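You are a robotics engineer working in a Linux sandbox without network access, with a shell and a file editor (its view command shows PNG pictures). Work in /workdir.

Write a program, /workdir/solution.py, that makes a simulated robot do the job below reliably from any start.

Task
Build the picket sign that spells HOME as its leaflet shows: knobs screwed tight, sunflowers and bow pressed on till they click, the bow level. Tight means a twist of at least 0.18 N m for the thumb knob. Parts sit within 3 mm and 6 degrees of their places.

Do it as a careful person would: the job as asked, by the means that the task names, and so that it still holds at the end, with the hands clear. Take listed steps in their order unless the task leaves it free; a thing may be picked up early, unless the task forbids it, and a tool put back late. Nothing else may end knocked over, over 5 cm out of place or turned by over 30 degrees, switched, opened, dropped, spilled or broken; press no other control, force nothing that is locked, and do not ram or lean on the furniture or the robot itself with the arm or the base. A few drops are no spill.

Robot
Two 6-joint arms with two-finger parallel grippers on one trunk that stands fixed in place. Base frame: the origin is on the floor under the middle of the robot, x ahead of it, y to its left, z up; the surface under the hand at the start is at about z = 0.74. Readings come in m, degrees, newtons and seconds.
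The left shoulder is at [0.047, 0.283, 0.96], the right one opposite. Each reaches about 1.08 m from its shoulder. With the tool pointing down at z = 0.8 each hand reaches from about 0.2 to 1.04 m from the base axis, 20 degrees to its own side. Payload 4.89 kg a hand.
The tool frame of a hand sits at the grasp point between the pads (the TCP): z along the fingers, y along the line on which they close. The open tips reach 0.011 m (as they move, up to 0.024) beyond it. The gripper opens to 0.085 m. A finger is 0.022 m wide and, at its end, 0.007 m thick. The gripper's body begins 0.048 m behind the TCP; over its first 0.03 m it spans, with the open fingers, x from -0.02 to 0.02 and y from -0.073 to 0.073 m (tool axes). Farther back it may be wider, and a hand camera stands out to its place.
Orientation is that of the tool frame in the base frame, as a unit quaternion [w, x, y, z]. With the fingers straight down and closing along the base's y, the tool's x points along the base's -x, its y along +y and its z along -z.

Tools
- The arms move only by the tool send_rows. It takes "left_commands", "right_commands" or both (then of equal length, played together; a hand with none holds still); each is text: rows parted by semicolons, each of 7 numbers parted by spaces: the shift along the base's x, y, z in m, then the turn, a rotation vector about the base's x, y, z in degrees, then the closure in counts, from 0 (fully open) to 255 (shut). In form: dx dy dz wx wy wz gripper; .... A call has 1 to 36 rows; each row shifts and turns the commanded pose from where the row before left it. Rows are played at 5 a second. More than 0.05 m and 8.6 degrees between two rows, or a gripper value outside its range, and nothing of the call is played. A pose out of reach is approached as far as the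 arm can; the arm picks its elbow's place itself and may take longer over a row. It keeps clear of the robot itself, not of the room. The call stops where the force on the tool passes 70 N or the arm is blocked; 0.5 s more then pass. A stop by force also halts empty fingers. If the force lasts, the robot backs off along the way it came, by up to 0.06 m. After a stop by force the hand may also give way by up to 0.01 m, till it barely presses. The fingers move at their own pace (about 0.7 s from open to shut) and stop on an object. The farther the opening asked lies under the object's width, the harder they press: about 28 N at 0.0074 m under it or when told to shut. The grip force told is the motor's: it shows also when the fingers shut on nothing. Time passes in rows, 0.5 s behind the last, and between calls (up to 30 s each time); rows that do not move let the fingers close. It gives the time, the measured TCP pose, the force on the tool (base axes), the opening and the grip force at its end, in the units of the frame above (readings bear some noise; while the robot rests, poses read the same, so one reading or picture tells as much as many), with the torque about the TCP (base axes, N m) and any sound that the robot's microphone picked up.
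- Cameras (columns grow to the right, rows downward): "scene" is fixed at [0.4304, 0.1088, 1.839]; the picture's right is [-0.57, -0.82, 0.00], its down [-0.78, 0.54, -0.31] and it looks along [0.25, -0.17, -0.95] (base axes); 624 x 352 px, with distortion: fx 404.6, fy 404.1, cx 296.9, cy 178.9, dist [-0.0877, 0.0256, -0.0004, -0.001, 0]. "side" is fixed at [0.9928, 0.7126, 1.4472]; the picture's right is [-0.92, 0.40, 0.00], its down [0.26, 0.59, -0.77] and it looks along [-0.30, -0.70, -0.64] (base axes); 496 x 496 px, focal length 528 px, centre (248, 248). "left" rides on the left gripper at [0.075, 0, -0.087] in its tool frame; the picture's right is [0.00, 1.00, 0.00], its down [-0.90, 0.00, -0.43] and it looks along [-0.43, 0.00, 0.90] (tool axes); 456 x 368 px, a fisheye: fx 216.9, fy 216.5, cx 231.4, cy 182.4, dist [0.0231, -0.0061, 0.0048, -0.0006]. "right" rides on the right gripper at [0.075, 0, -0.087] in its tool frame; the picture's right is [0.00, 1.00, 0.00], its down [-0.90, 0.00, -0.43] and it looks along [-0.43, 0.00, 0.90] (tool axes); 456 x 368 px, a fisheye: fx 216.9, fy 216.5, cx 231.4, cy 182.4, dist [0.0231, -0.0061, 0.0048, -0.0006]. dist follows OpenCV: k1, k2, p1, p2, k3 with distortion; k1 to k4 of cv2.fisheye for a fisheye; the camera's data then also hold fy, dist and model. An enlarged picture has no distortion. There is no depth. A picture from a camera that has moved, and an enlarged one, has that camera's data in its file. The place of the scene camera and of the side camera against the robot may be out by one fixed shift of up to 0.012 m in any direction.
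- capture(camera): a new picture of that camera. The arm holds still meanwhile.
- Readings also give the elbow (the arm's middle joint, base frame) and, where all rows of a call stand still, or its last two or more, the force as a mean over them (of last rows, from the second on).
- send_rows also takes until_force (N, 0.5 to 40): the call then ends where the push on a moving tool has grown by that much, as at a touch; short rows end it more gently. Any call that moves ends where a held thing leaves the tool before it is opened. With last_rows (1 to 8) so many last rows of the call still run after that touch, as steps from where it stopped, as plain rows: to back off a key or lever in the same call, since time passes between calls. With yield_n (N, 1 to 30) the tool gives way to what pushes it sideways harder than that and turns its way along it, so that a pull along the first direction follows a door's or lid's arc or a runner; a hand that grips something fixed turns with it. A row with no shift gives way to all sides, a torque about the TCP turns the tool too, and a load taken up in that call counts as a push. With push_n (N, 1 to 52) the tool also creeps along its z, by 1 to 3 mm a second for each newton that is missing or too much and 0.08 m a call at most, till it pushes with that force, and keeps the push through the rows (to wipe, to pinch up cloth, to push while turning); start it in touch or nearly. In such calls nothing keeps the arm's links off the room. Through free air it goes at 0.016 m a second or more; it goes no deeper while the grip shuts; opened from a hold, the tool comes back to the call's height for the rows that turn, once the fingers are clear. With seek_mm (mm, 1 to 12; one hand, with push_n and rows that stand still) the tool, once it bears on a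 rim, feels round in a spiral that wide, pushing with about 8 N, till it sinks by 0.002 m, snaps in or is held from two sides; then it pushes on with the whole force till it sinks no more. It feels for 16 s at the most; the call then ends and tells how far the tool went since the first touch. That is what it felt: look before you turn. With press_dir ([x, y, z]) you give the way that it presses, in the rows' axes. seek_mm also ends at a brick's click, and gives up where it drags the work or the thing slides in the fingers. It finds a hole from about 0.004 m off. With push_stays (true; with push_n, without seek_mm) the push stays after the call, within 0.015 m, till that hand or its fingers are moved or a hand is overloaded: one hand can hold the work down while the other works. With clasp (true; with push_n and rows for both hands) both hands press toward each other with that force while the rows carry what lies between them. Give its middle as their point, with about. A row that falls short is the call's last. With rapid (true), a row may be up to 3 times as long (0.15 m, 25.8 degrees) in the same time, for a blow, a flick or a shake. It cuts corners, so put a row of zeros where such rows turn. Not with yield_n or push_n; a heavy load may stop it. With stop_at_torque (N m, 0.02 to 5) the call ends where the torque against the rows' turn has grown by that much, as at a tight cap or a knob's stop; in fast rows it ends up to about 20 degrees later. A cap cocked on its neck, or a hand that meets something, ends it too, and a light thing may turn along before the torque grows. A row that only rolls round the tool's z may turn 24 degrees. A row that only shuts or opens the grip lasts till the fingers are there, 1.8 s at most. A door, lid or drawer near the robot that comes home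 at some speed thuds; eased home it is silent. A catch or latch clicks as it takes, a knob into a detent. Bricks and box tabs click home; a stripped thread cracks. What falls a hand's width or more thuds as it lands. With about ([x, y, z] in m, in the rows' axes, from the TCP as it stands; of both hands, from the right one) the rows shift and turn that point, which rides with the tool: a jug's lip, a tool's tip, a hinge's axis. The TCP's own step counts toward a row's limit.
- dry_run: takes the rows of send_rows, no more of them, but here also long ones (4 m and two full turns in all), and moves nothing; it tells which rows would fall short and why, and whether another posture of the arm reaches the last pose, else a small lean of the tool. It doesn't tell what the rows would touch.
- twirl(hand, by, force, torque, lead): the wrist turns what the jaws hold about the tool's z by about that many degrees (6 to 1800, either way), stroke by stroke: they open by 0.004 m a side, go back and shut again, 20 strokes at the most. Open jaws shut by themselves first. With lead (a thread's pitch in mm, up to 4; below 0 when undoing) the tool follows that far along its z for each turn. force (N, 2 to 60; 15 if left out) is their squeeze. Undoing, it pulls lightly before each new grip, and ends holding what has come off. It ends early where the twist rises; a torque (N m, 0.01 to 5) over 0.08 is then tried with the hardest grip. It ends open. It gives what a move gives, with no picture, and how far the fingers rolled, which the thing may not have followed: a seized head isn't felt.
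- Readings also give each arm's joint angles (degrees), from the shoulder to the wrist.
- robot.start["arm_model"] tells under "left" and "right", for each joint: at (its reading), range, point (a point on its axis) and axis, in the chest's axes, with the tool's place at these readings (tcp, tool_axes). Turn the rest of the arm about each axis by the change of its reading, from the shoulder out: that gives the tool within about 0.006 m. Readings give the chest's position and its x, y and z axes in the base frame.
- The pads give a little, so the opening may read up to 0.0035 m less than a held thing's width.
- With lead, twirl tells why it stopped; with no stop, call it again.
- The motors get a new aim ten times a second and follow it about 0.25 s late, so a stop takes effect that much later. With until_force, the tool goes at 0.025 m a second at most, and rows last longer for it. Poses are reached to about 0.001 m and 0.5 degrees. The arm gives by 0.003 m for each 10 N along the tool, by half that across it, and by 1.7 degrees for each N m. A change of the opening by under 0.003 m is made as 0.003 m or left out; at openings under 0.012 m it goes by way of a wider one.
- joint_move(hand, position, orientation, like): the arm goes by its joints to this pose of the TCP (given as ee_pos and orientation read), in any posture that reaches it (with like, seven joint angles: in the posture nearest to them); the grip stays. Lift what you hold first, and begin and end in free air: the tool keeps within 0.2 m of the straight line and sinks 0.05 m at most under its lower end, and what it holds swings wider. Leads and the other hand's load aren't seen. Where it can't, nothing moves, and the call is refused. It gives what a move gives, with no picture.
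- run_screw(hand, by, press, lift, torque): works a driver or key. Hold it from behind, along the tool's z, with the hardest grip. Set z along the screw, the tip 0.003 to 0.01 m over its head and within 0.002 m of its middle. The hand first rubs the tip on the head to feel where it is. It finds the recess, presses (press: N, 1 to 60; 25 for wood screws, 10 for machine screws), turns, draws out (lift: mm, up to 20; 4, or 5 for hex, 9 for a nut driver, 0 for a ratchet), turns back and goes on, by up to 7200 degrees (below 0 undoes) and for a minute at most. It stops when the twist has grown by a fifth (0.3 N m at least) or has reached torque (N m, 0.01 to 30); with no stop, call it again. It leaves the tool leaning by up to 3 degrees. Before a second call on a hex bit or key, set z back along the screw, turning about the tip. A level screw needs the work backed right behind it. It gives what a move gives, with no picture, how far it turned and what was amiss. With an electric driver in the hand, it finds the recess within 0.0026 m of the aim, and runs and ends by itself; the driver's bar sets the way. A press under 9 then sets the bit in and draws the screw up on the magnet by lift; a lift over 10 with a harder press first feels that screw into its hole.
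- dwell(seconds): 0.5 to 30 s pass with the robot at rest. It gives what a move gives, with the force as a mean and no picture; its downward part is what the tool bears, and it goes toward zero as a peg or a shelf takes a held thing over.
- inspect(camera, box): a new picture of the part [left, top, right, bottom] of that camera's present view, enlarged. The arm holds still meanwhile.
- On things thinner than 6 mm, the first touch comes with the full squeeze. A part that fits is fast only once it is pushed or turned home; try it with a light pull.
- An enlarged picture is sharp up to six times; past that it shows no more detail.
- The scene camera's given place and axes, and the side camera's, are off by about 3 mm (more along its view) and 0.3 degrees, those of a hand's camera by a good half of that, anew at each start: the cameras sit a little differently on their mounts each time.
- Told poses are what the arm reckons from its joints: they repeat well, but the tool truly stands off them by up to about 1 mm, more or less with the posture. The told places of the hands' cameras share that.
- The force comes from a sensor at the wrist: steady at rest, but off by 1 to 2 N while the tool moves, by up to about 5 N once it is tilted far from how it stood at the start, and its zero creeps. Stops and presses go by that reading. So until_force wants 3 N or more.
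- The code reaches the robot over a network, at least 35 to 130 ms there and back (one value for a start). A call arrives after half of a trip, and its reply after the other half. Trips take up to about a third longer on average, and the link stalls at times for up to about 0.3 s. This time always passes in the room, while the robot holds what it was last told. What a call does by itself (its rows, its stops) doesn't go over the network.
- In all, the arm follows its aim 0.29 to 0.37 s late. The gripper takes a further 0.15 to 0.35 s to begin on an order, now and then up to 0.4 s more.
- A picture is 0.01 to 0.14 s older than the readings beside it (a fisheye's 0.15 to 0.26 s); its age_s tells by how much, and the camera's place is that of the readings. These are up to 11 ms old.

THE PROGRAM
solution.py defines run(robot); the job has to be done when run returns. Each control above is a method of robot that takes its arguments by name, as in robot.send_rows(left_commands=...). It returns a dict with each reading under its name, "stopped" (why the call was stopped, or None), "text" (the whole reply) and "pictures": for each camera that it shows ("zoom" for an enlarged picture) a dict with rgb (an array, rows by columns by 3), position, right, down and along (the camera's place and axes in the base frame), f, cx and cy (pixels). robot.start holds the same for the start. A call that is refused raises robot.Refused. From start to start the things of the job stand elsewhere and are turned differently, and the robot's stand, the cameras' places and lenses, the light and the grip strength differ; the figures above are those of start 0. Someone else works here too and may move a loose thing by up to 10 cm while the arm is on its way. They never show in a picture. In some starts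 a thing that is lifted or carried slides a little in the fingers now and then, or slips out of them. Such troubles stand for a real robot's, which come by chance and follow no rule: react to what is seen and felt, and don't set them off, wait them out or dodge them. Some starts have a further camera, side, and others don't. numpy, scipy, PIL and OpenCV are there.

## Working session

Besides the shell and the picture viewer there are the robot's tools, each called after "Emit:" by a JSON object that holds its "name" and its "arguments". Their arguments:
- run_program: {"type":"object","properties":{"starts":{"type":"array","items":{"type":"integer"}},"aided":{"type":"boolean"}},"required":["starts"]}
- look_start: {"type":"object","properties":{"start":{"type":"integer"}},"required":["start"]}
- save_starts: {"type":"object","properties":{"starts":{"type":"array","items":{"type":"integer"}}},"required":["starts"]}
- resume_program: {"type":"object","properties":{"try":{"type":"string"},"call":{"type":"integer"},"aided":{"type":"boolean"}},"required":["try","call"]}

Start 0 reads:
time_s: 0.0
left_ee_pos: [0.5059, 0.2414, 1.0585]
left_orientation: [0.0, 0.0, 1.0, 0.0]
left_ft_force: [0.0, 0.0, 0.0]
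left_ft_torque: [0.0, 0.0, 0.0]
left_width: 0.0851
left_grasp_force: 0.0
left_joint angles: [5.6, -2.9, 0.0, 105.3, 102.4, 90.0, 5.6]
left_elbow: [0.038, 0.4149, 1.3839]
right_ee_pos: [0.6329, -0.2357, 1.0159]
right_orientation: [0.0, -0.001, 1.0, 0.0]
right_ft_force: [0.0, 0.0, 0.0]
right_ft_torque: [0.0, 0.0, 0.0]
right_width: 0.0851
right_grasp_force: 0.0
right_joint angles: [5.0, 15.2, 0.0, 91.5, 106.6, 90.0, 4.9]
right_elbow: [0.17, -0.403, 1.37]
chest position: [0.0001, -0.0, 0.9601]
chest axes: [[1.0, 0.0, 0.0], [0.0, 1.0, 0.0], [0.0, 0.0, 1.0]]
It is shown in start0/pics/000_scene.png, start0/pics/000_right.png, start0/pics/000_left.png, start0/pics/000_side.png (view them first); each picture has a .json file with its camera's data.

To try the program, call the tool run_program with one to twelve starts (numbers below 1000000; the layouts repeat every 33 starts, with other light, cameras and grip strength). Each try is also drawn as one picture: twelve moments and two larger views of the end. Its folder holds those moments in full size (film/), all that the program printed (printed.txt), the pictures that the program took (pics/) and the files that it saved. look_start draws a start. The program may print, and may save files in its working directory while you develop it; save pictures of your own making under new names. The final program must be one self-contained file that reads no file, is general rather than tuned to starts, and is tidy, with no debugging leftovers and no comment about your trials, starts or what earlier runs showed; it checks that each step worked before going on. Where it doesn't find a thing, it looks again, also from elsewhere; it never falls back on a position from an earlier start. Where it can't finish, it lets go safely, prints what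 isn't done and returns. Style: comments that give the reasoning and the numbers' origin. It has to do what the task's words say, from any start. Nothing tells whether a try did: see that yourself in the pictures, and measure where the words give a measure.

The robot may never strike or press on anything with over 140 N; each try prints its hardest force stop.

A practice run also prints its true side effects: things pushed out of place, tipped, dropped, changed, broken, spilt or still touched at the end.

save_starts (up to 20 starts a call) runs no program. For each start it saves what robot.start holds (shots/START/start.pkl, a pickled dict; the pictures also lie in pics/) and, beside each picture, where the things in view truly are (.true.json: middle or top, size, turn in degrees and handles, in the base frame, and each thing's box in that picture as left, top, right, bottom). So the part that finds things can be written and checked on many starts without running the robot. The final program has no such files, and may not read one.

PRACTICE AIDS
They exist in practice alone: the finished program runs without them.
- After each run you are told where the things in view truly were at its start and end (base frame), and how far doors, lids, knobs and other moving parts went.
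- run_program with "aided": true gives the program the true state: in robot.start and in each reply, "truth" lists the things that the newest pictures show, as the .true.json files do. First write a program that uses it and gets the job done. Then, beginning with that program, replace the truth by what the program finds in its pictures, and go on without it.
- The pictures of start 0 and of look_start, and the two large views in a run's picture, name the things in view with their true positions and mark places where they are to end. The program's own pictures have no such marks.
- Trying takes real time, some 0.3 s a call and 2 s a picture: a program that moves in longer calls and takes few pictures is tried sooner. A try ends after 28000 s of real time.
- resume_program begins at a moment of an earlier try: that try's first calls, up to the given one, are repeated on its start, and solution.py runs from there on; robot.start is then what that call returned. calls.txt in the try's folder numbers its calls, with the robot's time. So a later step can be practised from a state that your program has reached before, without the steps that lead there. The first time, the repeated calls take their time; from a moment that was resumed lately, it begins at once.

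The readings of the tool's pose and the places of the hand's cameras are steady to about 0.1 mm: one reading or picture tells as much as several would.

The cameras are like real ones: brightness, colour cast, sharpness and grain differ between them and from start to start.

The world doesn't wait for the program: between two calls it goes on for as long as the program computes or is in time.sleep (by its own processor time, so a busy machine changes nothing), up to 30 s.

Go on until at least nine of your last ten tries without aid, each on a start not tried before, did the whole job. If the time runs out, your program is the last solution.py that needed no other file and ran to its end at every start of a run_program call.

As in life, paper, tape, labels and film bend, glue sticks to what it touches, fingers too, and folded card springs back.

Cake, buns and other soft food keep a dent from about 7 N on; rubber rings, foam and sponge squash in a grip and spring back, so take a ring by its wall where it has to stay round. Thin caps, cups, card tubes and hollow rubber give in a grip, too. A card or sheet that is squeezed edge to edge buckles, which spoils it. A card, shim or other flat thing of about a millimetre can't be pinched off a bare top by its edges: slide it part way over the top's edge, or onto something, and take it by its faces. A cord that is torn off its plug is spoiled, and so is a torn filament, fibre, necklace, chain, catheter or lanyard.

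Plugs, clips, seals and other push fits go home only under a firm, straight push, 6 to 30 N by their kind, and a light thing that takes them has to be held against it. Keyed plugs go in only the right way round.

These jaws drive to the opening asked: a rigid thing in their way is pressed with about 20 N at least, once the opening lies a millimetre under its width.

```bash
cd /workdir; ls -laR . | head -60; for f in start0/pics/*.json; do echo $f; cat $f; echo; done; nproc; free -g
```

```text
.:
total 16
drwxr-xr-x  4 agent agent 4096 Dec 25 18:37 .
drwxr-xr-x 22 root  root  4096 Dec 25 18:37 ..
drwxr-xr-x  2 agent agent 4096 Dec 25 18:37 pics
drwxr-xr-x  3 agent agent 4096 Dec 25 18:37 start0

./pics:
total 8
drwxr-xr-x 2 agent agent 4096 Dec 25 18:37 .
drwxr-xr-x 4 agent agent 4096 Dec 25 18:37 ..

./start0:
total 12
drwxr-xr-x 3 agent agent 4096 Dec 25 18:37 .
drwxr-xr-x 4 agent agent 4096 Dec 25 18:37 ..
drwxr-xr-x 2 agent agent 4096 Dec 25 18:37 pics

./start0/pics:
total 1240
drwxr-xr-x 2 agent agent   4096 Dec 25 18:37 .
drwxr-xr-x 3 agent agent   4096 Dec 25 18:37 ..
-rw-r--r-- 1 agent agent    270 Jan  1  1970 000_left.json
-rw-r--r-- 1 agent agent 243744 Jan  1  1970 000_left.png
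-rw-r--r-- 1 agent agent    273 Jan  1  1970 000_right.json
-rw-r--r-- 1 agent agent 257047 Jan  1  1970 000_right.png
-rw-r--r-- 1 agent agent    277 Jan  1  1970 000_scene.json
-rw-r--r-- 1 agent agent 367544 Jan  1  1970 000_scene.png
-rw-r--r-- 1 agent agent    195 Jan  1  1970 000_side.json
-rw-r--r-- 1 agent agent 369705 Jan  1  1970 000_side.png
start0/pics/000_left.json
{"position": [0.4315, 0.2407, 1.1453], "right": [-0.0002, 1.0, 0.0006], "down": [0.9029, -0.0, 0.4298], "along": [0.4298, 0.0006, -0.9029], "f": 216.9, "cx": 231.4, "cy": 182.4, "fy": 216.5, "dist": [0.0231, -0.0061, 0.0048, -0.0006], "model": "fisheye", "age_s": 0.221}
start0/pics/000_right.json
{"position": [0.5572, -0.2348, 1.1034], "right": [-0.0012, 1.0, 0.0009], "down": [0.9032, 0.0007, 0.4292], "along": [0.4292, 0.0013, -0.9032], "f": 216.9, "cx": 231.4, "cy": 182.4, "fy": 216.5, "dist": [0.0231, -0.0061, 0.0048, -0.0006], "model": "fisheye", "age_s": 0.197}
start0/pics/000_scene.json
{"position": [0.4304, 0.1088, 1.839], "right": [-0.5662, -0.8243, 0.0], "down": [-0.7848, 0.5391, -0.3058], "along": [0.2521, -0.1732, -0.9521], "f": 404.6, "cx": 296.9, "cy": 178.9, "fy": 404.1, "dist": [-0.0877, 0.0256, -0.0004, -0.001, 0], "model": "radial", "age_s": 0.028}
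start0/pics/000_side.json
{"position": [0.9928, 0.7126, 1.4472], "right": [-0.9173, 0.3982, 0.0], "down": [0.256, 0.5898, -0.7659], "along": [-0.305, -0.7026, -0.643], "f": 527.8, "cx": 248.0, "cy": 248.0, "age_s": 0.035}
2
               total        used        free      shared  buff/cache   available
Mem:               3           0           3           0           0           3
Swap:              0           0           0
```

View /workdir/start0/pics/000_scene.png

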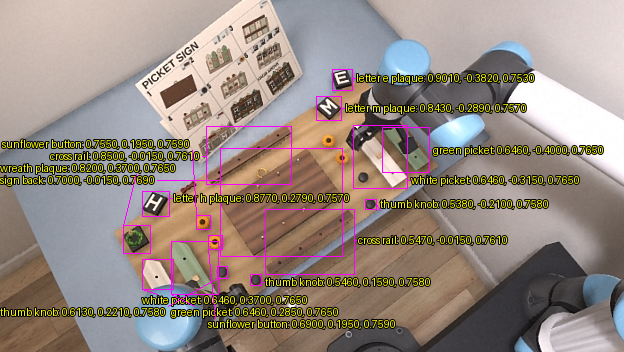

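View /workdir/start0/pics/000_side.png

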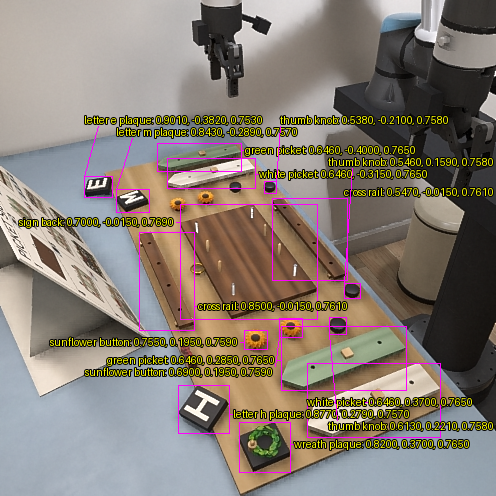

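View /workdir/start0/pics/000_left.png

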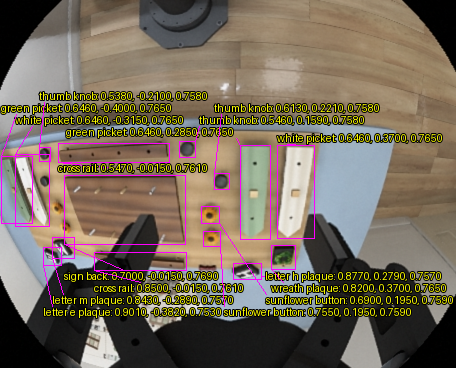

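View /workdir/start0/pics/000_right.png

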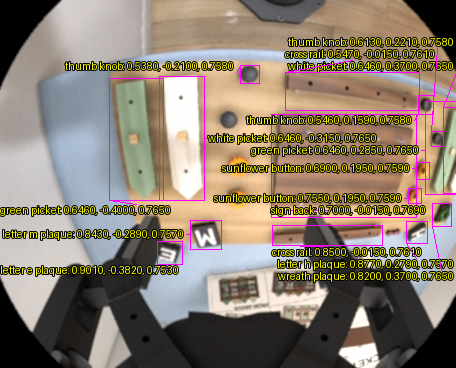

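Emit:
{"name": "save_starts", "arguments": {"starts": [0,1,2,3,4,5,6,7,8,9,10,11,12,13,14,15,16,17,18,19]}}

```text
shots/0: start.pkl, pics/000_scene.true.json, pics/000_right.true.json, pics/000_left.true.json, pics/000_side.true.json
shots/1: start.pkl, pics/000_scene.true.json, pics/000_right.true.json, pics/000_left.true.json, pics/000_side.true.json
shots/2: start.pkl, pics/000_scene.true.json, pics/000_right.true.json, pics/000_left.true.json, pics/000_side.true.json
shots/3: start.pkl, pics/000_scene.true.json, pics/000_right.true.json, pics/000_left.true.json, pics/000_side.true.json
shots/4: start.pkl, pics/000_scene.true.json, pics/000_right.true.json, pics/000_left.true.json, pics/000_side.true.json
shots/5: start.pkl, pics/000_scene.true.json, pics/000_right.true.json, pics/000_left.true.json, pics/000_side.true.json
shots/6: start.pkl, pics/000_scene.true.json, pics/000_right.true.json, pics/000_left.true.json, pics/000_side.true.json
shots/7: start.pkl, pics/000_scene.true.json, pics/000_right.true.json, pics/000_left.true.json, pics/000_side.true.json
shots/8: start.pkl, pics/000_scene.true.json, pics/000_right.true.json, pics/000_left.true.json, pics/000_side.true.json
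shots/9: start.pkl, pics/000_scene.true.json, pics/000_right.true.json, pics/000_left.true.json, pics/000_side.true.json
shots/10: start.pkl, pics/000_scene.true.json, pics/000_right.true.json, pics/000_left.true.json, pics/000_side.true.json
shots/11: start.pkl, pics/000_scene.true.json, pics/000_right.true.json, pics/000_left.true.json, pics/000_side.true.json
shots/12: start.pkl, pics/000_scene.true.json, pics/000_right.true.json, pics/000_left.true.json, pics/000_side.true.json
shots/13: start.pkl, pics/000_scene.true.json, pics/000_right.true.json, pics/000_left.true.json, pics/000_side.true.json
shots/14: start.pkl, pics/000_scene.true.json, pics/000_right.true.json, pics/000_left.true.json, pics/000_side.true.json
shots/15: start.pkl, pics/000_scene.true.json, pics/000_right.true.json, pics/000_left.true.json, pics/000_side.true.json
shots/16: start.pkl, pics/000_scene.true.json, pics/000_right.true.json, pics/000_left.true.json, pics/000_side.true.json
shots/17: start.pkl, pics/000_scene.true.json, pics/000_right.true.json, pics/000_left.true.json, pics/000_side.true.json
shots/18: start.pkl, pics/000_scene.true.json, pics/000_right.true.json, pics/000_left.true.json, pics/000_side.true.json
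shots/19: start.pkl, pics/000_scene.true.json, pics/000_right.true.json, pics/000_left.true.json, pics/000_side.true.json
```

```bash
cd /workdir; ls -R shots | head -40; cat shots/0/pics/*scene*.true.json 2>/dev/null | head -150; python3 -c "import sys,cv2,numpy,scipy;print(sys.version,cv2.__version__,numpy.__version__,scipy.__version__)"; pip list 2>/dev/null
```

```text
shots:
0
1
10
11
12
13
14
15
16
17
18
19
2
3
4
5
6
7
8
9

shots/0:
pics
start.pkl

shots/0/pics:
000_left.json
000_left.png
000_left.true.json
000_right.json
000_right.png
000_right.true.json
000_scene.json
000_scene.png
000_scene.true.json
000_side.json
000_side.png
000_side.true.json

{"time_s": 0.0, "things": [{"name": "sign back", "centre": [0.7, -0.015, 0.769], "size": [0.29, 0.197, 0.04], "yaw": -90.0, "tilt": 0, "foot_top_z": [0.749, 0.789], "box": [220, 148, 342, 256]}, {"name": "white picket", "centre": [0.646, 0.37, 0.765], "size": [0.052, 0.213, 0.016], "yaw": -90.0, "tilt": 0, "foot_top_z": [0.757, 0.773], "box": [142, 259, 173, 289]}, {"name": "green picket", "centre": [0.646, 0.285, 0.765], "size": [0.052, 0.213, 0.016], "yaw": -90.0, "tilt": 0, "foot_top_z": [0.757, 0.773], "box": [171, 241, 218, 294]}, {"name": "white picket", "centre": [0.646, -0.315, 0.765], "size": [0.052, 0.213, 0.016], "yaw": -90.0, "tilt": 0, "foot_top_z": [0.757, 0.773], "box": [353, 125, 407, 188]}, {"name": "green picket", "centre": [0.646, -0.4, 0.765], "size": [0.052, 0.213, 0.016], "yaw": -90.0, "tilt": 0, "foot_top_z": [0.757, 0.773], "box": [382, 127, 429, 172]}, {"name": "cross rail", "centre": [0.547, -0.015, 0.761], "size": [0.27, 0.026, 0.009], "yaw": -90.0, "tilt": 0, "foot_top_z": [0.757, 0.766], "box": [265, 209, 354, 274]}, {"name": "cross rail", "centre": [0.85, -0.015, 0.761], "size": [0.27, 0.026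, 0.009], "yaw": -90.0, "tilt": 0, "foot_top_z": [0.757, 0.766], "box": [206, 126, 291, 184]}, {"name": "letter h plaque", "centre": [0.877, 0.279, 0.757], "size": [0.05, 0.056, 0.016], "yaw": 34.0, "tilt": 14, "foot_top_z": [0.74, 0.774], "box": [142, 191, 169, 216]}, {"name": "wreath plaque", "centre": [0.82, 0.37, 0.765], "size": [0.05, 0.056, 0.032], "yaw": -90.0, "tilt": 0, "foot_top_z": [0.749, 0.781], "box": [123, 225, 150, 253]}, {"name": "letter m plaque", "centre": [0.843, -0.289, 0.757], "size": [0.05, 0.056, 0.016], "yaw": -79.0, "tilt": 0, "foot_top_z": [0.749, 0.765], "box": [316, 96, 341, 120]}, {"name": "letter e plaque", "centre": [0.901, -0.382, 0.753], "size": [0.05, 0.056, 0.016], "yaw": -111.0, "tilt": 9, "foot_top_z": [0.74, 0.767], "box": [332, 69, 352, 90]}, {"name": "thumb knob", "centre": [0.546, 0.159, 0.758], "size": [0.027, 0.027, 0.018], "yaw": -160.0, "tilt": 0, "foot_top_z": [0.749, 0.767], "box": [250, 274, 261, 285]}, {"name": "sunflower button", "centre": [0.69, 0.195, 0.759], "size": [0.037, 0.037, 0.021], "yaw": -90.0, "tilt": 0, "foot_top_z": [0.749, 0.77], "box": [208, 235, 222, 249]}, {"name": "thumb knob", "centre": [0.613, 0.221, 0.758], "size": [0.027, 0.027, 0.018], "yaw": -156.0, "tilt": 0, "foot_top_z": [0.749, 0.767], "box": [217, 266, 227, 278]}, {"name": "sunflower button", "centre": [0.755, 0.195, 0.759], "size": [0.037, 0.037, 0.021], "yaw": -90.0, "tilt": 0, "foot_top_z": [0.749, 0.77], "box": [196, 215, 210, 229]}, {"name": "thumb knob", "centre": [0.538, -0.21, 0.758], "size": [0.027, 0.027, 0.018], "yaw": -124.0, "tilt": 0, "foot_top_z": [0.749, 0.767], "box": [365, 199, 376, 209]}]}3.13.15 (main, Aug  5 2026, 12:25:43) [GCC 15.3.0] 4.12.0 2.3.5 1.16.1
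```

```bash
cd /workdir; cat > show_truth.py <<'E'
import json,sys,glob
for s in sys.argv[1:]:
    seen={}
    for f in sorted(glob.glob(f'shots/{s}/pics/*.true.json')):
        for t in json.load(open(f))['things']:
            seen[(t['name'],tuple(t['centre']))]=t
    print('== start',s, [f.split('_')[-1].split('.')[0] for f in sorted(glob.glob(f'shots/{s}/pics/*.png'))])
    for k in sorted(seen):
        t=seen[k]; print('  ',{a:b for a,b in t.items() if a!='box'})
E
python3 show_truth.py 0 1 2 3; python3 - <<'E'
import pickle
d=pickle.load(open('/workdir/shots/0/start.pkl','rb'))
for k,v in d.items():
    if k=='pictures':
        for c,p in v.items(): print(c,{a:(b if a!='rgb' else b.shape) for a,b in p.items()})
    else: print(k,repr(v))
E
```

```text
== start 0 ['left', 'right', 'scene', 'side']
   {'name': 'cross rail', 'centre': [0.547, -0.015, 0.761], 'size': [0.27, 0.026, 0.009], 'yaw': -90.0, 'tilt': 0, 'foot_top_z': [0.757, 0.766]}
   {'name': 'cross rail', 'centre': [0.85, -0.015, 0.761], 'size': [0.27, 0.026, 0.009], 'yaw': -90.0, 'tilt': 0, 'foot_top_z': [0.757, 0.766]}
   {'name': 'green picket', 'centre': [0.646, -0.4, 0.765], 'size': [0.052, 0.213, 0.016], 'yaw': -90.0, 'tilt': 0, 'foot_top_z': [0.757, 0.773]}
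   {'name': 'green picket', 'centre': [0.646, 0.285, 0.765], 'size': [0.052, 0.213, 0.016], 'yaw': -90.0, 'tilt': 0, 'foot_top_z': [0.757, 0.773]}
   {'name': 'letter e plaque', 'centre': [0.901, -0.382, 0.753], 'size': [0.05, 0.056, 0.016], 'yaw': -111.0, 'tilt': 9, 'foot_top_z': [0.74, 0.767]}
   {'name': 'letter h plaque', 'centre': [0.877, 0.279, 0.757], 'size': [0.05, 0.056, 0.016], 'yaw': 34.0, 'tilt': 14, 'foot_top_z': [0.74, 0.774]}
   {'name': 'letter m plaque', 'centre': [0.843, -0.289, 0.757], 'size': [0.05, 0.056, 0.016], 'yaw': -79.0, 'tilt': 0, 'foot_top_z': [0.749, 0.765]}
   {'name': 'sign back', 'centre': [0.7, -0.015, 0.769], 'size': [0.29, 0.197, 0.04], 'yaw': -90.0, 'tilt': 0, 'foot_top_z': [0.749, 0.789]}
   {'name': 'sunflower button', 'centre': [0.69, 0.195, 0.759], 'size': [0.037, 0.037, 0.021], 'yaw': -90.0, 'tilt': 0, 'foot_top_z': [0.749, 0.77]}
   {'name': 'sunflower button', 'centre': [0.755, 0.195, 0.759], 'size': [0.037, 0.037, 0.021], 'yaw': -90.0, 'tilt': 0, 'foot_top_z': [0.749, 0.77]}
   {'name': 'thumb knob', 'centre': [0.538, -0.21, 0.758], 'size': [0.027, 0.027, 0.018], 'yaw': -124.0, 'tilt': 0, 'foot_top_z': [0.749, 0.767]}
   {'name': 'thumb knob', 'centre': [0.546, 0.159, 0.758], 'size': [0.027, 0.027, 0.018], 'yaw': -160.0, 'tilt': 0, 'foot_top_z': [0.749, 0.767]}
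   {'name': 'thumb knob', 'centre': [0.613, 0.221, 0.758], 'size': [0.027, 0.027, 0.018], 'yaw': -156.0, 'tilt': 0, 'foot_top_z': [0.749, 0.767]}
   {'name': 'white picket', 'centre': [0.646, -0.315, 0.765], 'size': [0.052, 0.213, 0.016], 'yaw': -90.0, 'tilt': 0, 'foot_top_z': [0.757, 0.773]}
   {'name': 'white picket', 'centre': [0.646, 0.37, 0.765], 'size': [0.052, 0.213, 0.016], 'yaw': -90.0, 'tilt': 0, 'foot_top_z': [0.757, 0.773]}
   {'name': 'wreath plaque', 'centre': [0.82, 0.37, 0.765], 'size': [0.05, 0.056, 0.032], 'yaw': -90.0, 'tilt': 0, 'foot_top_z': [0.749, 0.781]}
== start 1 ['left', 'right', 'scene', 'side']
   {'name': 'cross rail', 'centre': [0.493, 0.021, 0.761], 'size': [0.27, 0.026, 0.009], 'yaw': -90.0, 'tilt': 0, 'foot_top_z': [0.757, 0.766]}
   {'name': 'cross rail', 'centre': [0.796, 0.021, 0.761], 'size': [0.27, 0.026, 0.009], 'yaw': -90.0, 'tilt': 0, 'foot_top_z': [0.757, 0.766]}
   {'name': 'green picket', 'centre': [0.607, 0.324, 0.765], 'size': [0.052, 0.213, 0.016], 'yaw': -98.0, 'tilt': 0, 'foot_top_z': [0.757, 0.773]}
   {'name': 'green picket', 'centre': [0.692, -0.398, 0.761], 'size': [0.052, 0.213, 0.016], 'yaw': -86.0, 'tilt': 19, 'foot_top_z': [0.743, 0.78]}
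   {'name': 'letter e plaque', 'centre': [0.894, -0.36, 0.748], 'size': [0.05, 0.056, 0.016], 'yaw': 109.0, 'tilt': 0, 'foot_top_z': [0.74, 0.756]}
   {'name': 'letter h plaque', 'centre': [0.766, 0.321, 0.757], 'size': [0.05, 0.056, 0.016], 'yaw': -90.0, 'tilt': 0, 'foot_top_z': [0.749, 0.765]}
   {'name': 'letter m plaque', 'centre': [0.869, -0.224, 0.748], 'size': [0.05, 0.056, 0.016], 'yaw': -88.0, 'tilt': 0, 'foot_top_z': [0.74, 0.756]}
   {'name': 'sign back', 'centre': [0.647, 0.021, 0.769], 'size': [0.29, 0.197, 0.04], 'yaw': -90.0, 'tilt': 0, 'foot_top_z': [0.749, 0.789]}
   {'name': 'sunflower button', 'centre': [0.62, 0.203, 0.759], 'size': [0.037, 0.037, 0.021], 'yaw': 75.0, 'tilt': 0, 'foot_top_z': [0.749, 0.77]}
   {'name': 'sunflower button', 'centre': [0.691, 0.247, 0.759], 'size': [0.037, 0.037, 0.021], 'yaw': -12.0, 'tilt': 0, 'foot_top_z': [0.749, 0.77]}
   {'name': 'thumb knob', 'centre': [0.487, 0.191, 0.758], 'size': [0.027, 0.027, 0.018], 'yaw': -173.0, 'tilt': 0, 'foot_top_z': [0.749, 0.767]}
   {'name': 'thumb knob', 'centre': [0.571, 0.231, 0.758], 'size': [0.027, 0.027, 0.018], 'yaw': -90.0, 'tilt': 0, 'foot_top_z': [0.749, 0.767]}
   {'name': 'thumb knob', 'centre': [0.606, -0.174, 0.758], 'size': [0.027, 0.027, 0.018], 'yaw': 158.0, 'tilt': 0, 'foot_top_z': [0.749, 0.767]}
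   {'name': 'white picket', 'centre': [0.593, -0.279, 0.765], 'size': [0.052, 0.213, 0.016], 'yaw': -90.0, 'tilt': 0, 'foot_top_z': [0.757, 0.773]}
   {'name': 'white picket', 'centre': [0.598, 0.424, 0.765], 'size': [0.052, 0.213, 0.016], 'yaw': 82.0, 'tilt': 0, 'foot_top_z': [0.757, 0.773]}
   {'name': 'wreath plaque', 'centre': [0.766, 0.406, 0.765], 'size': [0.05, 0.056, 0.032], 'yaw': -90.0, 'tilt': 0, 'foot_top_z': [0.749, 0.781]}
== start 2 ['left', 'right', 'scene', 'side']
   {'name': 'cross rail', 'centre': [0.597, -0.065, 0.761], 'size': [0.27, 0.026, 0.009], 'yaw': -90.0, 'tilt': 0, 'foot_top_z': [0.757, 0.766]}
   {'name': 'cross rail', 'centre': [0.9, -0.065, 0.761], 'size': [0.27, 0.026, 0.009], 'yaw': -90.0, 'tilt': 0, 'foot_top_z': [0.757, 0.766]}
   {'name': 'green picket', 'centre': [0.696, 0.235, 0.765], 'size': [0.052, 0.213, 0.016], 'yaw': -90.0, 'tilt': 0, 'foot_top_z': [0.757, 0.773]}
   {'name': 'green picket', 'centre': [0.7, -0.499, 0.759], 'size': [0.052, 0.213, 0.016], 'yaw': 71.0, 'tilt': 8, 'foot_top_z': [0.74, 0.777]}
   {'name': 'letter e plaque', 'centre': [0.967, -0.376, 0.748], 'size': [0.05, 0.056, 0.016], 'yaw': 178.0, 'tilt': 0, 'foot_top_z': [0.74, 0.756]}
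   {'name': 'letter h plaque', 'centre': [0.908, 0.228, 0.757], 'size': [0.05, 0.056, 0.016], 'yaw': -88.0, 'tilt': 0, 'foot_top_z': [0.749, 0.765]}
   {'name': 'letter m plaque', 'centre': [0.933, -0.271, 0.755], 'size': [0.05, 0.056, 0.016], 'yaw': 177.0, 'tilt': 16, 'foot_top_z': [0.74, 0.771]}
   {'name': 'sign back', 'centre': [0.75, -0.065, 0.769], 'size': [0.29, 0.197, 0.04], 'yaw': -90.0, 'tilt': 0, 'foot_top_z': [0.749, 0.789]}
   {'name': 'sunflower button', 'centre': [0.658, 0.141, 0.759], 'size': [0.037, 0.037, 0.021], 'yaw': 83.0, 'tilt': 0, 'foot_top_z': [0.749, 0.77]}
   {'name': 'sunflower button', 'centre': [0.74, 0.145, 0.759], 'size': [0.037, 0.037, 0.021], 'yaw': -90.0, 'tilt': 0, 'foot_top_z': [0.749, 0.77]}
   {'name': 'thumb knob', 'centre': [0.574, 0.173, 0.758], 'size': [0.027, 0.027, 0.018], 'yaw': -88.0, 'tilt': 0, 'foot_top_z': [0.749, 0.767]}
   {'name': 'thumb knob', 'centre': [0.597, -0.26, 0.758], 'size': [0.027, 0.027, 0.018], 'yaw': -67.0, 'tilt': 0, 'foot_top_z': [0.749, 0.767]}
   {'name': 'thumb knob', 'centre': [0.607, 0.126, 0.758], 'size': [0.027, 0.027, 0.018], 'yaw': -102.0, 'tilt': 0, 'foot_top_z': [0.749, 0.767]}
   {'name': 'white picket', 'centre': [0.696, -0.365, 0.765], 'size': [0.052, 0.213, 0.016], 'yaw': -90.0, 'tilt': 0, 'foot_top_z': [0.757, 0.773]}
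   {'name': 'white picket', 'centre': [0.696, 0.32, 0.765], 'size': [0.052, 0.213, 0.016], 'yaw': -90.0, 'tilt': 0, 'foot_top_z': [0.757, 0.773]}
   {'name': 'wreath plaque', 'centre': [0.87, 0.32, 0.765], 'size': [0.05, 0.056, 0.032], 'yaw': -90.0, 'tilt': 0, 'foot_top_z': [0.749, 0.781]}
== start 3 ['left', 'right', 'scene', 'side']
   {'name': 'cross rail', 'centre': [0.547, -0.015, 0.761], 'size': [0.27, 0.026, 0.009], 'yaw': -90.0, 'tilt': 0, 'foot_top_z': [0.757, 0.766]}
   {'name': 'cross rail', 'centre': [0.85, -0.015, 0.761], 'size': [0.27, 0.026, 0.009], 'yaw': -90.0, 'tilt': 0, 'foot_top_z': [0.757, 0.766]}
   {'name': 'green picket', 'centre': [0.646, 0.285, 0.765], 'size': [0.052, 0.213, 0.016], 'yaw': -90.0, 'tilt': 0, 'foot_top_z': [0.757, 0.773]}
   {'name': 'green picket', 'centre': [0.769, -0.443, 0.757], 'size': [0.052, 0.213, 0.016], 'yaw': -59.0, 'tilt': 7, 'foot_top_z': [0.74, 0.775]}
   {'name': 'letter e plaque', 'centre': [0.841, -0.29, 0.757], 'size': [0.05, 0.056, 0.016], 'yaw': -126.0, 'tilt': 0, 'foot_top_z': [0.749, 0.765]}
   {'name': 'letter h plaque', 'centre': [0.82, 0.285, 0.757], 'size': [0.05, 0.056, 0.016], 'yaw': -90.0, 'tilt': 0, 'foot_top_z': [0.749, 0.765]}
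   {'name': 'letter m plaque', 'centre': [0.957, -0.291, 0.748], 'size': [0.05, 0.056, 0.016], 'yaw': -67.0, 'tilt': 0, 'foot_top_z': [0.74, 0.756]}
   {'name': 'sign back', 'centre': [0.7, -0.015, 0.769], 'size': [0.29, 0.197, 0.04], 'yaw': -90.0, 'tilt': 0, 'foot_top_z': [0.749, 0.789]}
   {'name': 'sunflower button', 'centre': [0.69, 0.195, 0.759], 'size': [0.037, 0.037, 0.021], 'yaw': -90.0, 'tilt': 0, 'foot_top_z': [0.749, 0.77]}
   {'name': 'sunflower button', 'centre': [0.747, 0.219, 0.759], 'size': [0.037, 0.037, 0.021], 'yaw': -38.0, 'tilt': 0, 'foot_top_z': [0.749, 0.77]}
   {'name': 'thumb knob', 'centre': [0.516, 0.213, 0.758], 'size': [0.027, 0.027, 0.018], 'yaw': 157.0, 'tilt': 0, 'foot_top_z': [0.749, 0.767]}
   {'name': 'thumb knob', 'centre': [0.528, -0.217, 0.758], 'size': [0.027, 0.027, 0.018], 'yaw': -104.0, 'tilt': 0, 'foot_top_z': [0.749, 0.767]}
   {'name': 'thumb knob', 'centre': [0.626, 0.164, 0.758], 'size': [0.027, 0.027, 0.018], 'yaw': 75.0, 'tilt': 0, 'foot_top_z': [0.749, 0.767]}
   {'name': 'white picket', 'centre': [0.646, 0.37, 0.765], 'size': [0.052, 0.213, 0.016], 'yaw': -90.0, 'tilt': 0, 'foot_top_z': [0.757, 0.773]}
   {'name': 'white picket', 'centre': [0.647, -0.315, 0.765], 'size': [0.052, 0.213, 0.016], 'yaw': -90.0, 'tilt': 0, 'foot_top_z': [0.757, 0.773]}
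   {'name': 'wreath plaque', 'centre': [0.799, 0.382, 0.765], 'size': [0.05, 0.056, 0.032], 'yaw': 13.0, 'tilt': 0, 'foot_top_z': [0.749, 0.781]}
stopped None
text 'time_s: 0.0\nleft_ee_pos: [0.5059, 0.2414, 1.0585]\nleft_orientation: [0.0, 0.0, 1.0, 0.0]\nleft_ft_force: [0.0, 0.0, 0.0]\nleft_ft_torque: [0.0, 0.0, 0.0]\nleft_width: 0.0851\nleft_grasp_force: 0.0\nleft_joint angles: [5.6, -2.9, 0.0, 105.3, 102.4, 90.0, 5.6]\nleft_elbow: [0.038, 0.4149, 1.3839]\nright_ee_pos: [0.6329, -0.2357, 1.0159]\nright_orientation: [0.0, -0.001, 1.0, 0.0]\nright_ft_force: [0.0, 0.0, 0.0]\nright_ft_torque: [0.0, 0.0, 0.0]\nright_width: 0.0851\nright_grasp_force: 0.0\nright_joint angles: [5.0, 15.2, 0.0, 91.5, 106.6, 90.0, 4.9]\nright_elbow: [0.17, -0.403, 1.37]\nchest position: [0.0001, -0.0, 0.9601]\nchest axes: [[1.0, 0.0, 0.0], [0.0, 1.0, 0.0], [0.0, 0.0, 1.0]]'
time_s 0.0
left_ee_pos [0.5059, 0.2414, 1.0585]
left_orientation [0.0, 0.0, 1.0, 0.0]
left_ft_force [0.0, 0.0, 0.0]
left_ft_torque [0.0, 0.0, 0.0]
left_width 0.0851
left_grasp_force 0.0
left_joint angles [5.6, -2.9, 0.0, 105.3, 102.4, 90.0, 5.6]
left_elbow [0.038, 0.4149, 1.3839]
right_ee_pos [0.6329, -0.2357, 1.0159]
right_orientation [0.0, -0.001, 1.0, 0.0]
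right_ft_force [0.0, 0.0, 0.0]
right_ft_torque [0.0, 0.0, 0.0]
right_width 0.0851
right_grasp_force 0.0
right_joint angles [5.0, 15.2, 0.0, 91.5, 106.6, 90.0, 4.9]
right_elbow [0.17, -0.403, 1.37]
chest position [0.0001, -0.0, 0.9601]
chest axes [[1.0, 0.0, 0.0], [0.0, 1.0, 0.0], [0.0, 0.0, 1.0]]
scene {'position': array([0.4304, 0.1088, 1.839 ]), 'right': array([-0.5662, -0.8243,  0.    ]), 'down': array([-0.7848,  0.5391, -0.3058]), 'along': array([ 0.2521, -0.1732, -0.9521]), 'f': 404.6, 'cx': 296.9, 'cy': 178.9, 'fy': 404.1, 'dist': array([-0.0877,  0.0256, -0.0004, -0.001 ,  0.    ]), 'model': 'radial', 'age_s': 0.028, 'rgb': (352, 624, 3)}
right {'position': array([ 0.5572, -0.2348,  1.1034]), 'right': array([-1.2e-03,  1.0e+00,  9.0e-04]), 'down': array([9.032e-01, 7.000e-04, 4.292e-01]), 'along': array([ 0.4292,  0.0013, -0.9032]), 'f': 216.9, 'cx': 231.4, 'cy': 182.4, 'fy': 216.5, 'dist': array([ 0.0231, -0.0061,  0.0048, -0.0006]), 'model': 'fisheye', 'age_s': 0.197, 'rgb': (368, 456, 3)}
left {'position': array([0.4315, 0.2407, 1.1453]), 'right': array([-2.e-04,  1.e+00,  6.e-04]), 'down': array([ 0.9029, -0.    ,  0.4298]), 'along': array([ 4.298e-01,  6.000e-04, -9.029e-01]), 'f': 216.9, 'cx': 231.4, 'cy': 182.4, 'fy': 216.5, 'dist': array([ 0.0231, -0.0061,  0.0048, -0.0006]), 'model': 'fisheye', 'age_s': 0.221, 'rgb': (368, 456, 3)}
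side {'position': array([0.9928, 0.7126, 1.4472]), 'right': array([-0.9173,  0.3982,  0.    ]), 'down': array([ 0.256 ,  0.5898, -0.7659]), 'along': array([-0.305 , -0.7026, -0.643 ]), 'f': 527.8, 'cx': 248.0, 'cy': 248.0, 'age_s': 0.035, 'rgb': (496, 496, 3)}
arm_model {'left': {'at': [5.61, -2.92, 0.0, 105.32, 102.41, 89.99, 5.63], 'range': [[-170.0, 170.0], [-95.0, 112.0], [0.0, 0.0], [2.0, 164.0], [-66.0, 273.0], [-170.0, 170.0], [-175.0, 175.0]], 'point': [[0.06, 0.42, 0.0], [0.0465, 0.2827, 0.0], [0.0465, 0.2827, 0.0], [0.0378, 0.4151, 0.4244], [0.4188, 0.3777, 0.3403], [0.4064, 0.2513, 0.3403], [0.5059, 0.2415, 0.2403]], 'axis': [[0.0, 0.0, -1.0], [0.0978, 0.9952, 0.0], [0.0, 0.0, 0.0], [0.0978, 0.9952, 0.0], [-0.0978, -0.9952, 0.0], [0.9952, -0.0978, 0.0003], [-0.0002, 0.0003, 1.0]], 'slides': [False, False, False, False, False, False, False], 'tcp': [0.506, 0.2415, 0.0983], 'tool_axes': [[-1.0, -0.0003, -0.0002], [-0.0003, 1.0, -0.0003], [0.0002, -0.0003, -1.0]]}, 'right': {'at': [4.98, 15.17, 0.0, 91.45, 106.59, 90.0, 4.91], 'range': [[-170.0, 170.0], [-95.0, 112.0], [0.0, 0.0], [2.0, 164.0], [-66.0, 273.0], [-170.0, 170.0], [-175.0, 175.0]], 'point': [[0.06, -0.42, 0.0], [0.048, -0.2825, 0.0], [0.048, -0.2825, 0.0], [0.1702, -0.4034, 0.4102], [0.5444, -0.3708, 0.2981], [0.5334, -0.2443, 0.2981], [0.6329, -0.2356, 0.198]], 'axis': [[0.0, 0.0, 1.0], [-0.0868, 0.9962, 0.0], [0.0, 0.0, 0.0], [-0.0868, 0.9962, 0.0], [0.0868, -0.9962, 0.0], [-0.9962, -0.0868, 0.0005], [-0.0005, 0.0, -1.0]], 'slides': [False, False, False, False, False, False, False], 'tcp': [0.6329, -0.2356, 0.056], 'tool_axes': [[-1.0, -0.0011, 0.0005], [-0.0011, 1.0, 0.0], [-0.0005, 0.0, -1.0]]}}
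```

```bash
cd /workdir; python3 - <<'E'
import cv2,numpy as np
ims=[cv2.imread(f'shots/{s}/pics/000_scene.png') for s in range(12)]
print([i.shape for i in ims])
ims=[cv2.resize(i,(624,352)) for i in ims]
cv2.imwrite('m.png',np.vstack([np.hstack(ims[i*3:i*3+3]) for i in range(4)]))
E
```

```text
[(352, 624, 3), (352, 624, 3), (352, 624, 3), (352, 624, 3), (352, 624, 3), (352, 624, 3), (352, 624, 3), (352, 624, 3), (352, 624, 3), (352, 624, 3), (352, 624, 3), (352, 624, 3)]
```

View /workdir/m.png

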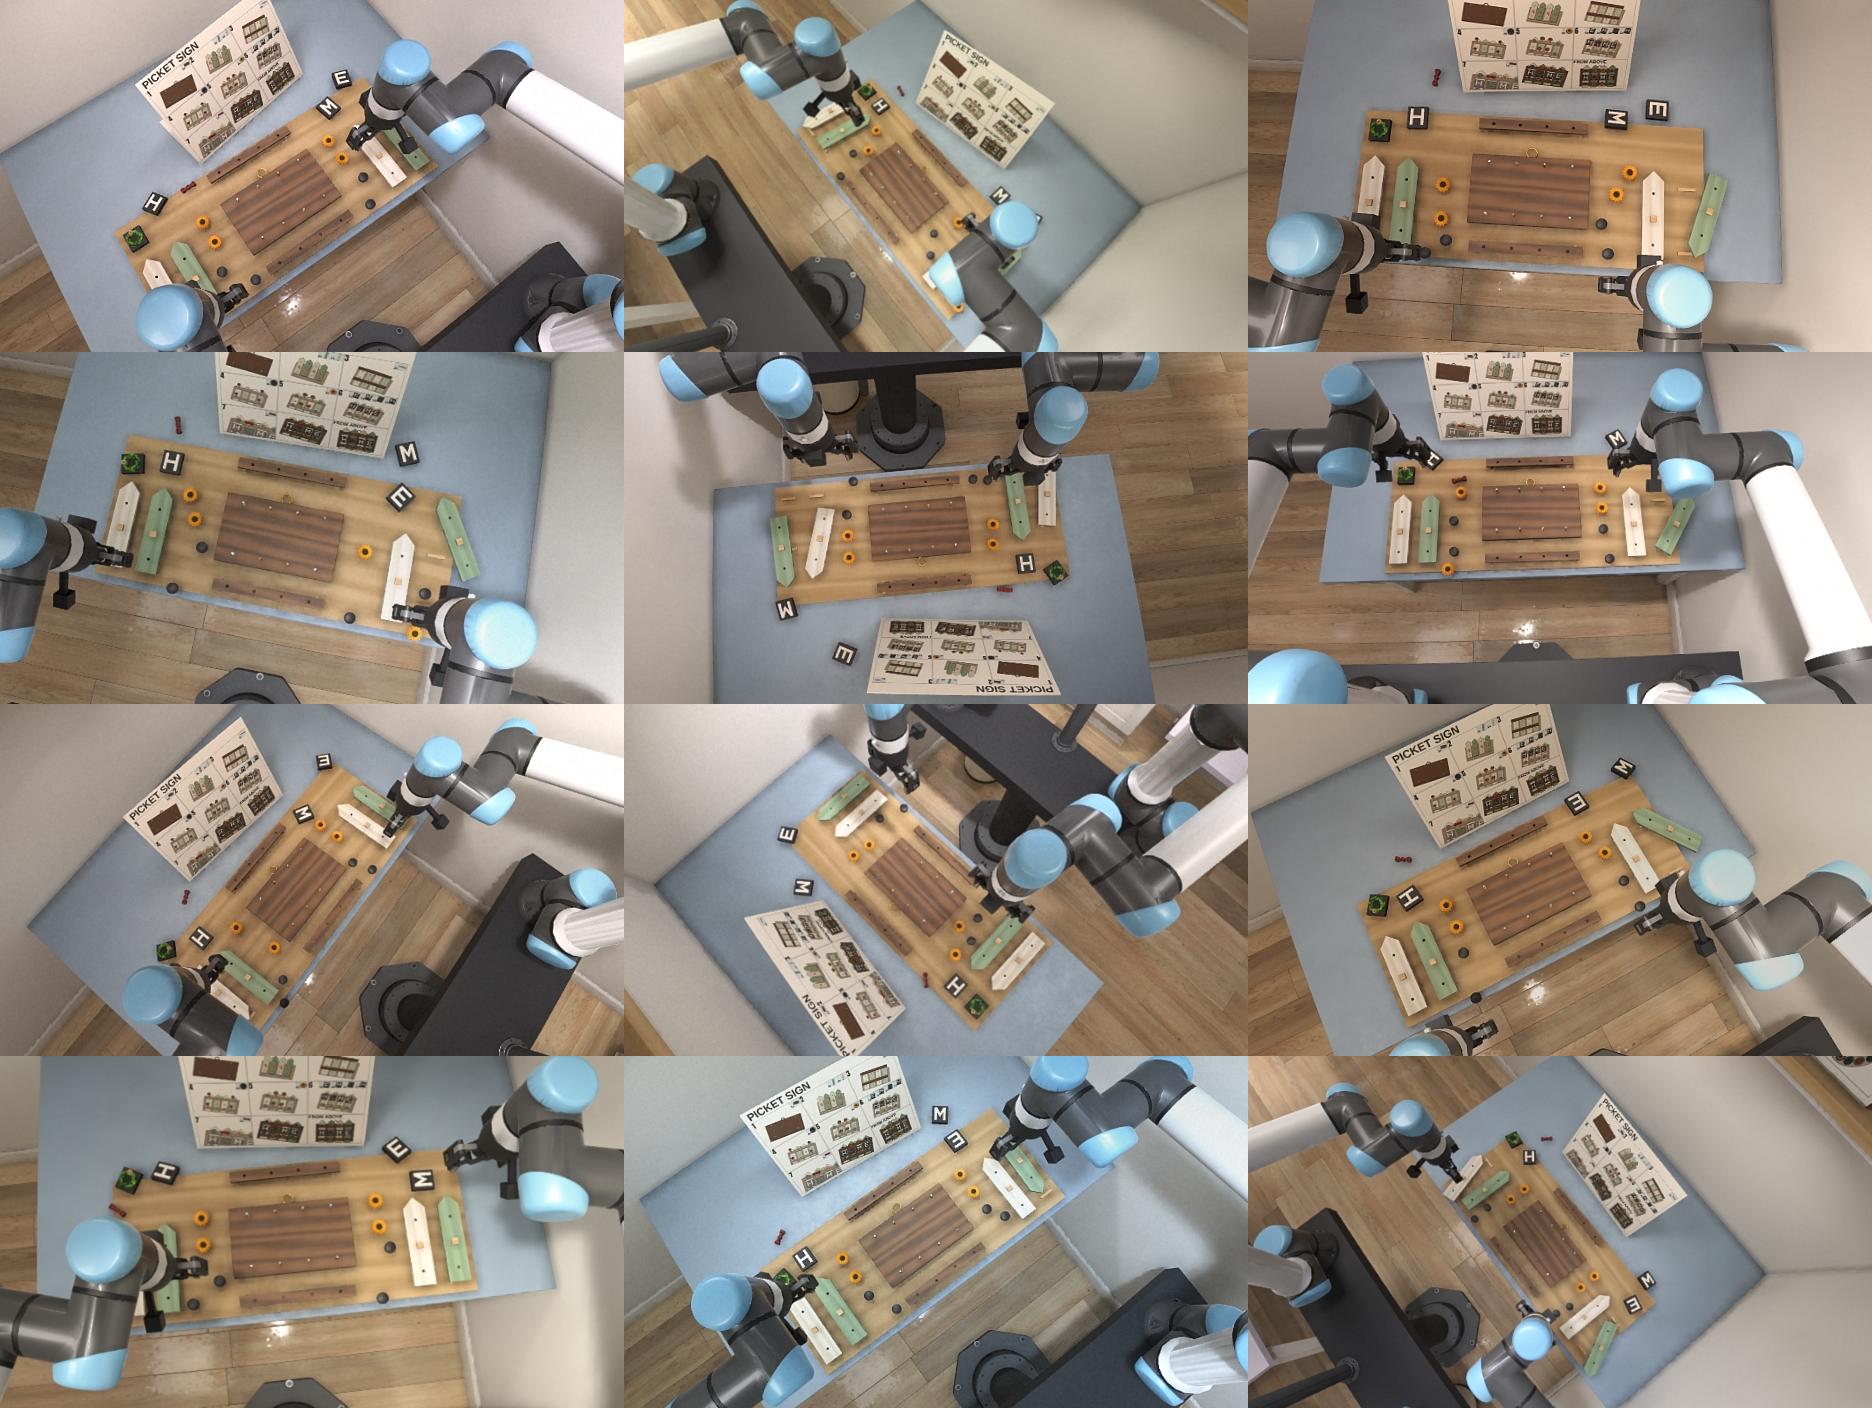

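```bash
cd /workdir; cat > solution.py <<'E'
import numpy as np, cv2
def run(robot):
    def sv(n,r,cam='zoom'):
        p=r['pictures'][cam]
        print(n,{a:(b if a!='rgb' else b.shape) for a,b in p.items()}, r['time_s'] if 'time_s' in r else None)
    for t in robot.start.get('truth',[]): print(t)
    print(type(robot.start.get('truth')))
    r=robot.inspect(camera='scene',box=[130,0,310,165]); sv('leaf',r)
    print(r['text']); print(r.keys())
    r=robot.inspect(camera='scene',box=[140,40,230,130]); sv('leaf',r)
    r=robot.inspect(camera='scene',box=[200,0,290,90]); sv('leaf',r)
    r=robot.inspect(camera='scene',box=[170,80,260,170]); sv('leaf',r)
    r=robot.inspect(camera='scene',box=[220,40,310,130]); sv('leaf',r)
    r=robot.inspect(camera='side',box=[130,180,380,350]); sv('side',r)
    r=robot.inspect(camera='side',box=[160,320,440,490]); sv('side',r)
    r=robot.inspect(camera='side',box=[70,130,290,230]); sv('side',r)
    r=robot.inspect(camera='left',box=[130,130,330,290]); sv('left',r)
    r=robot.capture(camera='left'); sv('left',r,'left')
    print(r['text'])
    r=robot.send_rows(left_commands='0 0 0.01 0 0 0 0')
    print(r['text']); print(r.keys(), r['pictures'].keys())
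E
```

```text
(no output)
```

Emit:
{"name": "run_program", "arguments": {"starts": [0], "aided": true}}

```text
start 0: the program ran to its end; ended at 2 s after 11 calls; force stops 0; side effects: none; picture: runs/002_start0/film.png
truly, at the start (base frame, m): sign back middle [0.7, -0.015, 0.769], turned -90.0 degrees; white picket middle [0.646, 0.37, 0.765], turned -90.0 degrees; green picket middle [0.646, 0.285, 0.765], turned -90.0 degrees; white picket middle [0.646, -0.315, 0.765], turned -90.0 degrees; green picket middle [0.646, -0.4, 0.765], turned -90.0 degrees; cross rail middle [0.547, -0.015, 0.761], turned -90.0 degrees; cross rail middle [0.85, -0.015, 0.761], turned -90.0 degrees; letter h plaque middle [0.877, 0.279, 0.757], turned 34.0 degrees; wreath plaque middle [0.82, 0.37, 0.765], turned -90.0 degrees; letter m plaque middle [0.843, -0.289, 0.757], turned -79.0 degrees; letter e plaque middle [0.901, -0.382, 0.753], turned -111.0 degrees; thumb knob middle [0.546, 0.159, 0.758], turned -160.0 degrees; sunflower button middle [0.69, 0.195, 0.759], turned -90.0 degrees; thumb knob middle [0.613, 0.221, 0.758], turned -156.0 degrees; sunflower button middle [0.755, 0.195, 0.759], turned -90.0 degrees; thumb knob middle [0.538, -0.21, 0.758], turned -124.0 degrees
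truly, at the end (base frame, m): sign back middle [0.7, -0.015, 0.769], turned -90.0 degrees; white picket middle [0.646, 0.37, 0.765], turned -90.0 degrees; green picket middle [0.646, 0.285, 0.765], turned -90.0 degrees; white picket middle [0.646, -0.315, 0.765], turned -90.0 degrees; green picket middle [0.646, -0.4, 0.765], turned -90.0 degrees; cross rail middle [0.547, -0.015, 0.761], turned -90.0 degrees; cross rail middle [0.85, -0.015, 0.761], turned -90.0 degrees; letter h plaque middle [0.877, 0.279, 0.757], turned 34.0 degrees; wreath plaque middle [0.82, 0.37, 0.765], turned -90.0 degrees; letter m plaque middle [0.843, -0.289, 0.757], turned -79.0 degrees; letter e plaque middle [0.901, -0.382, 0.753], turned -111.0 degrees; thumb knob middle [0.546, 0.159, 0.758], turned -160.0 degrees; sunflower button middle [0.69, 0.195, 0.759], turned -90.0 degrees; thumb knob middle [0.613, 0.221, 0.758], turned -156.0 degrees; sunflower button middle [0.755, 0.195, 0.759], turned -90.0 degrees; thumb knob middle [0.538, -0.21, 0.758], turned -124.0 degrees
 'along': array([-0.305 , -0.7026, -0.643 ]), 'f': 1047.1, 'cx': 234.1, 'cy': 214.3, 'age_s': 0.019, 'rgb': (496, 496, 3)} None
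side {'position': array([0.9928, 0.7126, 1.4472]), 'right': array([-0.9173,  0.3982,  0.    ]), 'down': array([ 0.256 ,  0.5898, -0.7659]), 'along': array([-0.305 , -0.7026, -0.643 ]), 'f': 934.9, 'cx': 155.9, 'cy': 56.7, 'age_s': 0.026, 'rgb': (496, 496, 3)} None
side {'position': array([0.9928, 0.7126, 1.4472]), 'right': array([-0.9173,  0.3982,  0.    ]), 'down': array([ 0.256 ,  0.5898, -0.7659]), 'along': array([-0.305 , -0.7026, -0.643 ]), 'f': 1189.9, 'cx': 401.3, 'cy': 401.3, 'age_s': 0.035, 'rgb': (496, 496, 3)} None
left {'position': array([0.4315, 0.2407, 1.1453]), 'right': array([-2.e-04,  1.e+00,  6.e-04]), 'down': array([ 0.9029, -0.    ,  0.4298]), 'along': array([ 4.298e-01,  6.000e-04, -9.029e-01]), 'f': 422.1, 'cx': 231.6, 'cy': 160.5, 'age_s': 0.207, 'rgb': (456, 456, 3)} None
left {'position': array([0.4315, 0.2407, 1.1453]), 'right': array([-2.e-04,  1.e+00,  6.e-04]), 'down': array([ 0.9029, -0.    ,  0.4298]), 'along': array([ 4.298e-01,  6.000e-04, -9.029e-01]), 'f': 216.9, 'cx': 231.4, 'cy': 182.4, 'fy': 216.5, 'dist': array([ 0.0231, -0.0061,  0.0048, -0.0006]), 'model': 'fisheye', 'age_s': 0.213, 'rgb': (368, 456, 3)} None
taken
time_s: 2.1
left_ee_pos: [0.5058, 0.2416, 1.068]
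left_orientation: [0.0, 0.0, 1.0, 0.0]
left_ft_force: [0.2, -0.2, -0.4]
left_ft_torque: [0.03, 0.04, -0.01]
left_width: 0.0851
left_grasp_force: 0.0
left_joint angles: [5.6, -3.2, 0.0, 104.1, 100.9, 90.0, 5.6]
left_elbow: [0.0358, 0.4151, 1.384]
right_ee_pos: [0.6329, -0.2357, 1.0159]
right_orientation: [0.0, -0.001, 1.0, 0.0]
right_ft_force: [-0.1, 0.1, -0.1]
right_ft_torque: [-0.02, -0.01, 0.0]
right_width: 0.0851
right_grasp_force: 0.0
right_joint angles: [5.0, 15.2, 0.0, 91.5, 106.6, 90.0, 4.9]
right_elbow: [0.17, -0.403, 1.37]
left joints allow a turn about the tool's z of: [180.0, -170.0]
chest position: [0.0001, -0.0, 0.9601]
chest axes: [[1.0, 0.0, 0.0], [0.0, 1.0, 0.0], [0.0, 0.0, 1.0]]
dict_keys(['stopped', 'text', 'time_s', 'left_ee_pos', 'left_orientation', 'left_ft_force', 'left_ft_torque', 'left_width', 'left_grasp_force', 'left_joint angles', 'left_elbow', 'right_ee_pos', 'right_orientation', 'right_ft_force', 'right_ft_torque', 'right_width', 'right_grasp_force', 'right_joint angles', 'right_elbow', "left joints allow a turn about the tool's z of", 'chest position', 'chest axes', 'truth', 'pictures']) dict_keys([])
```

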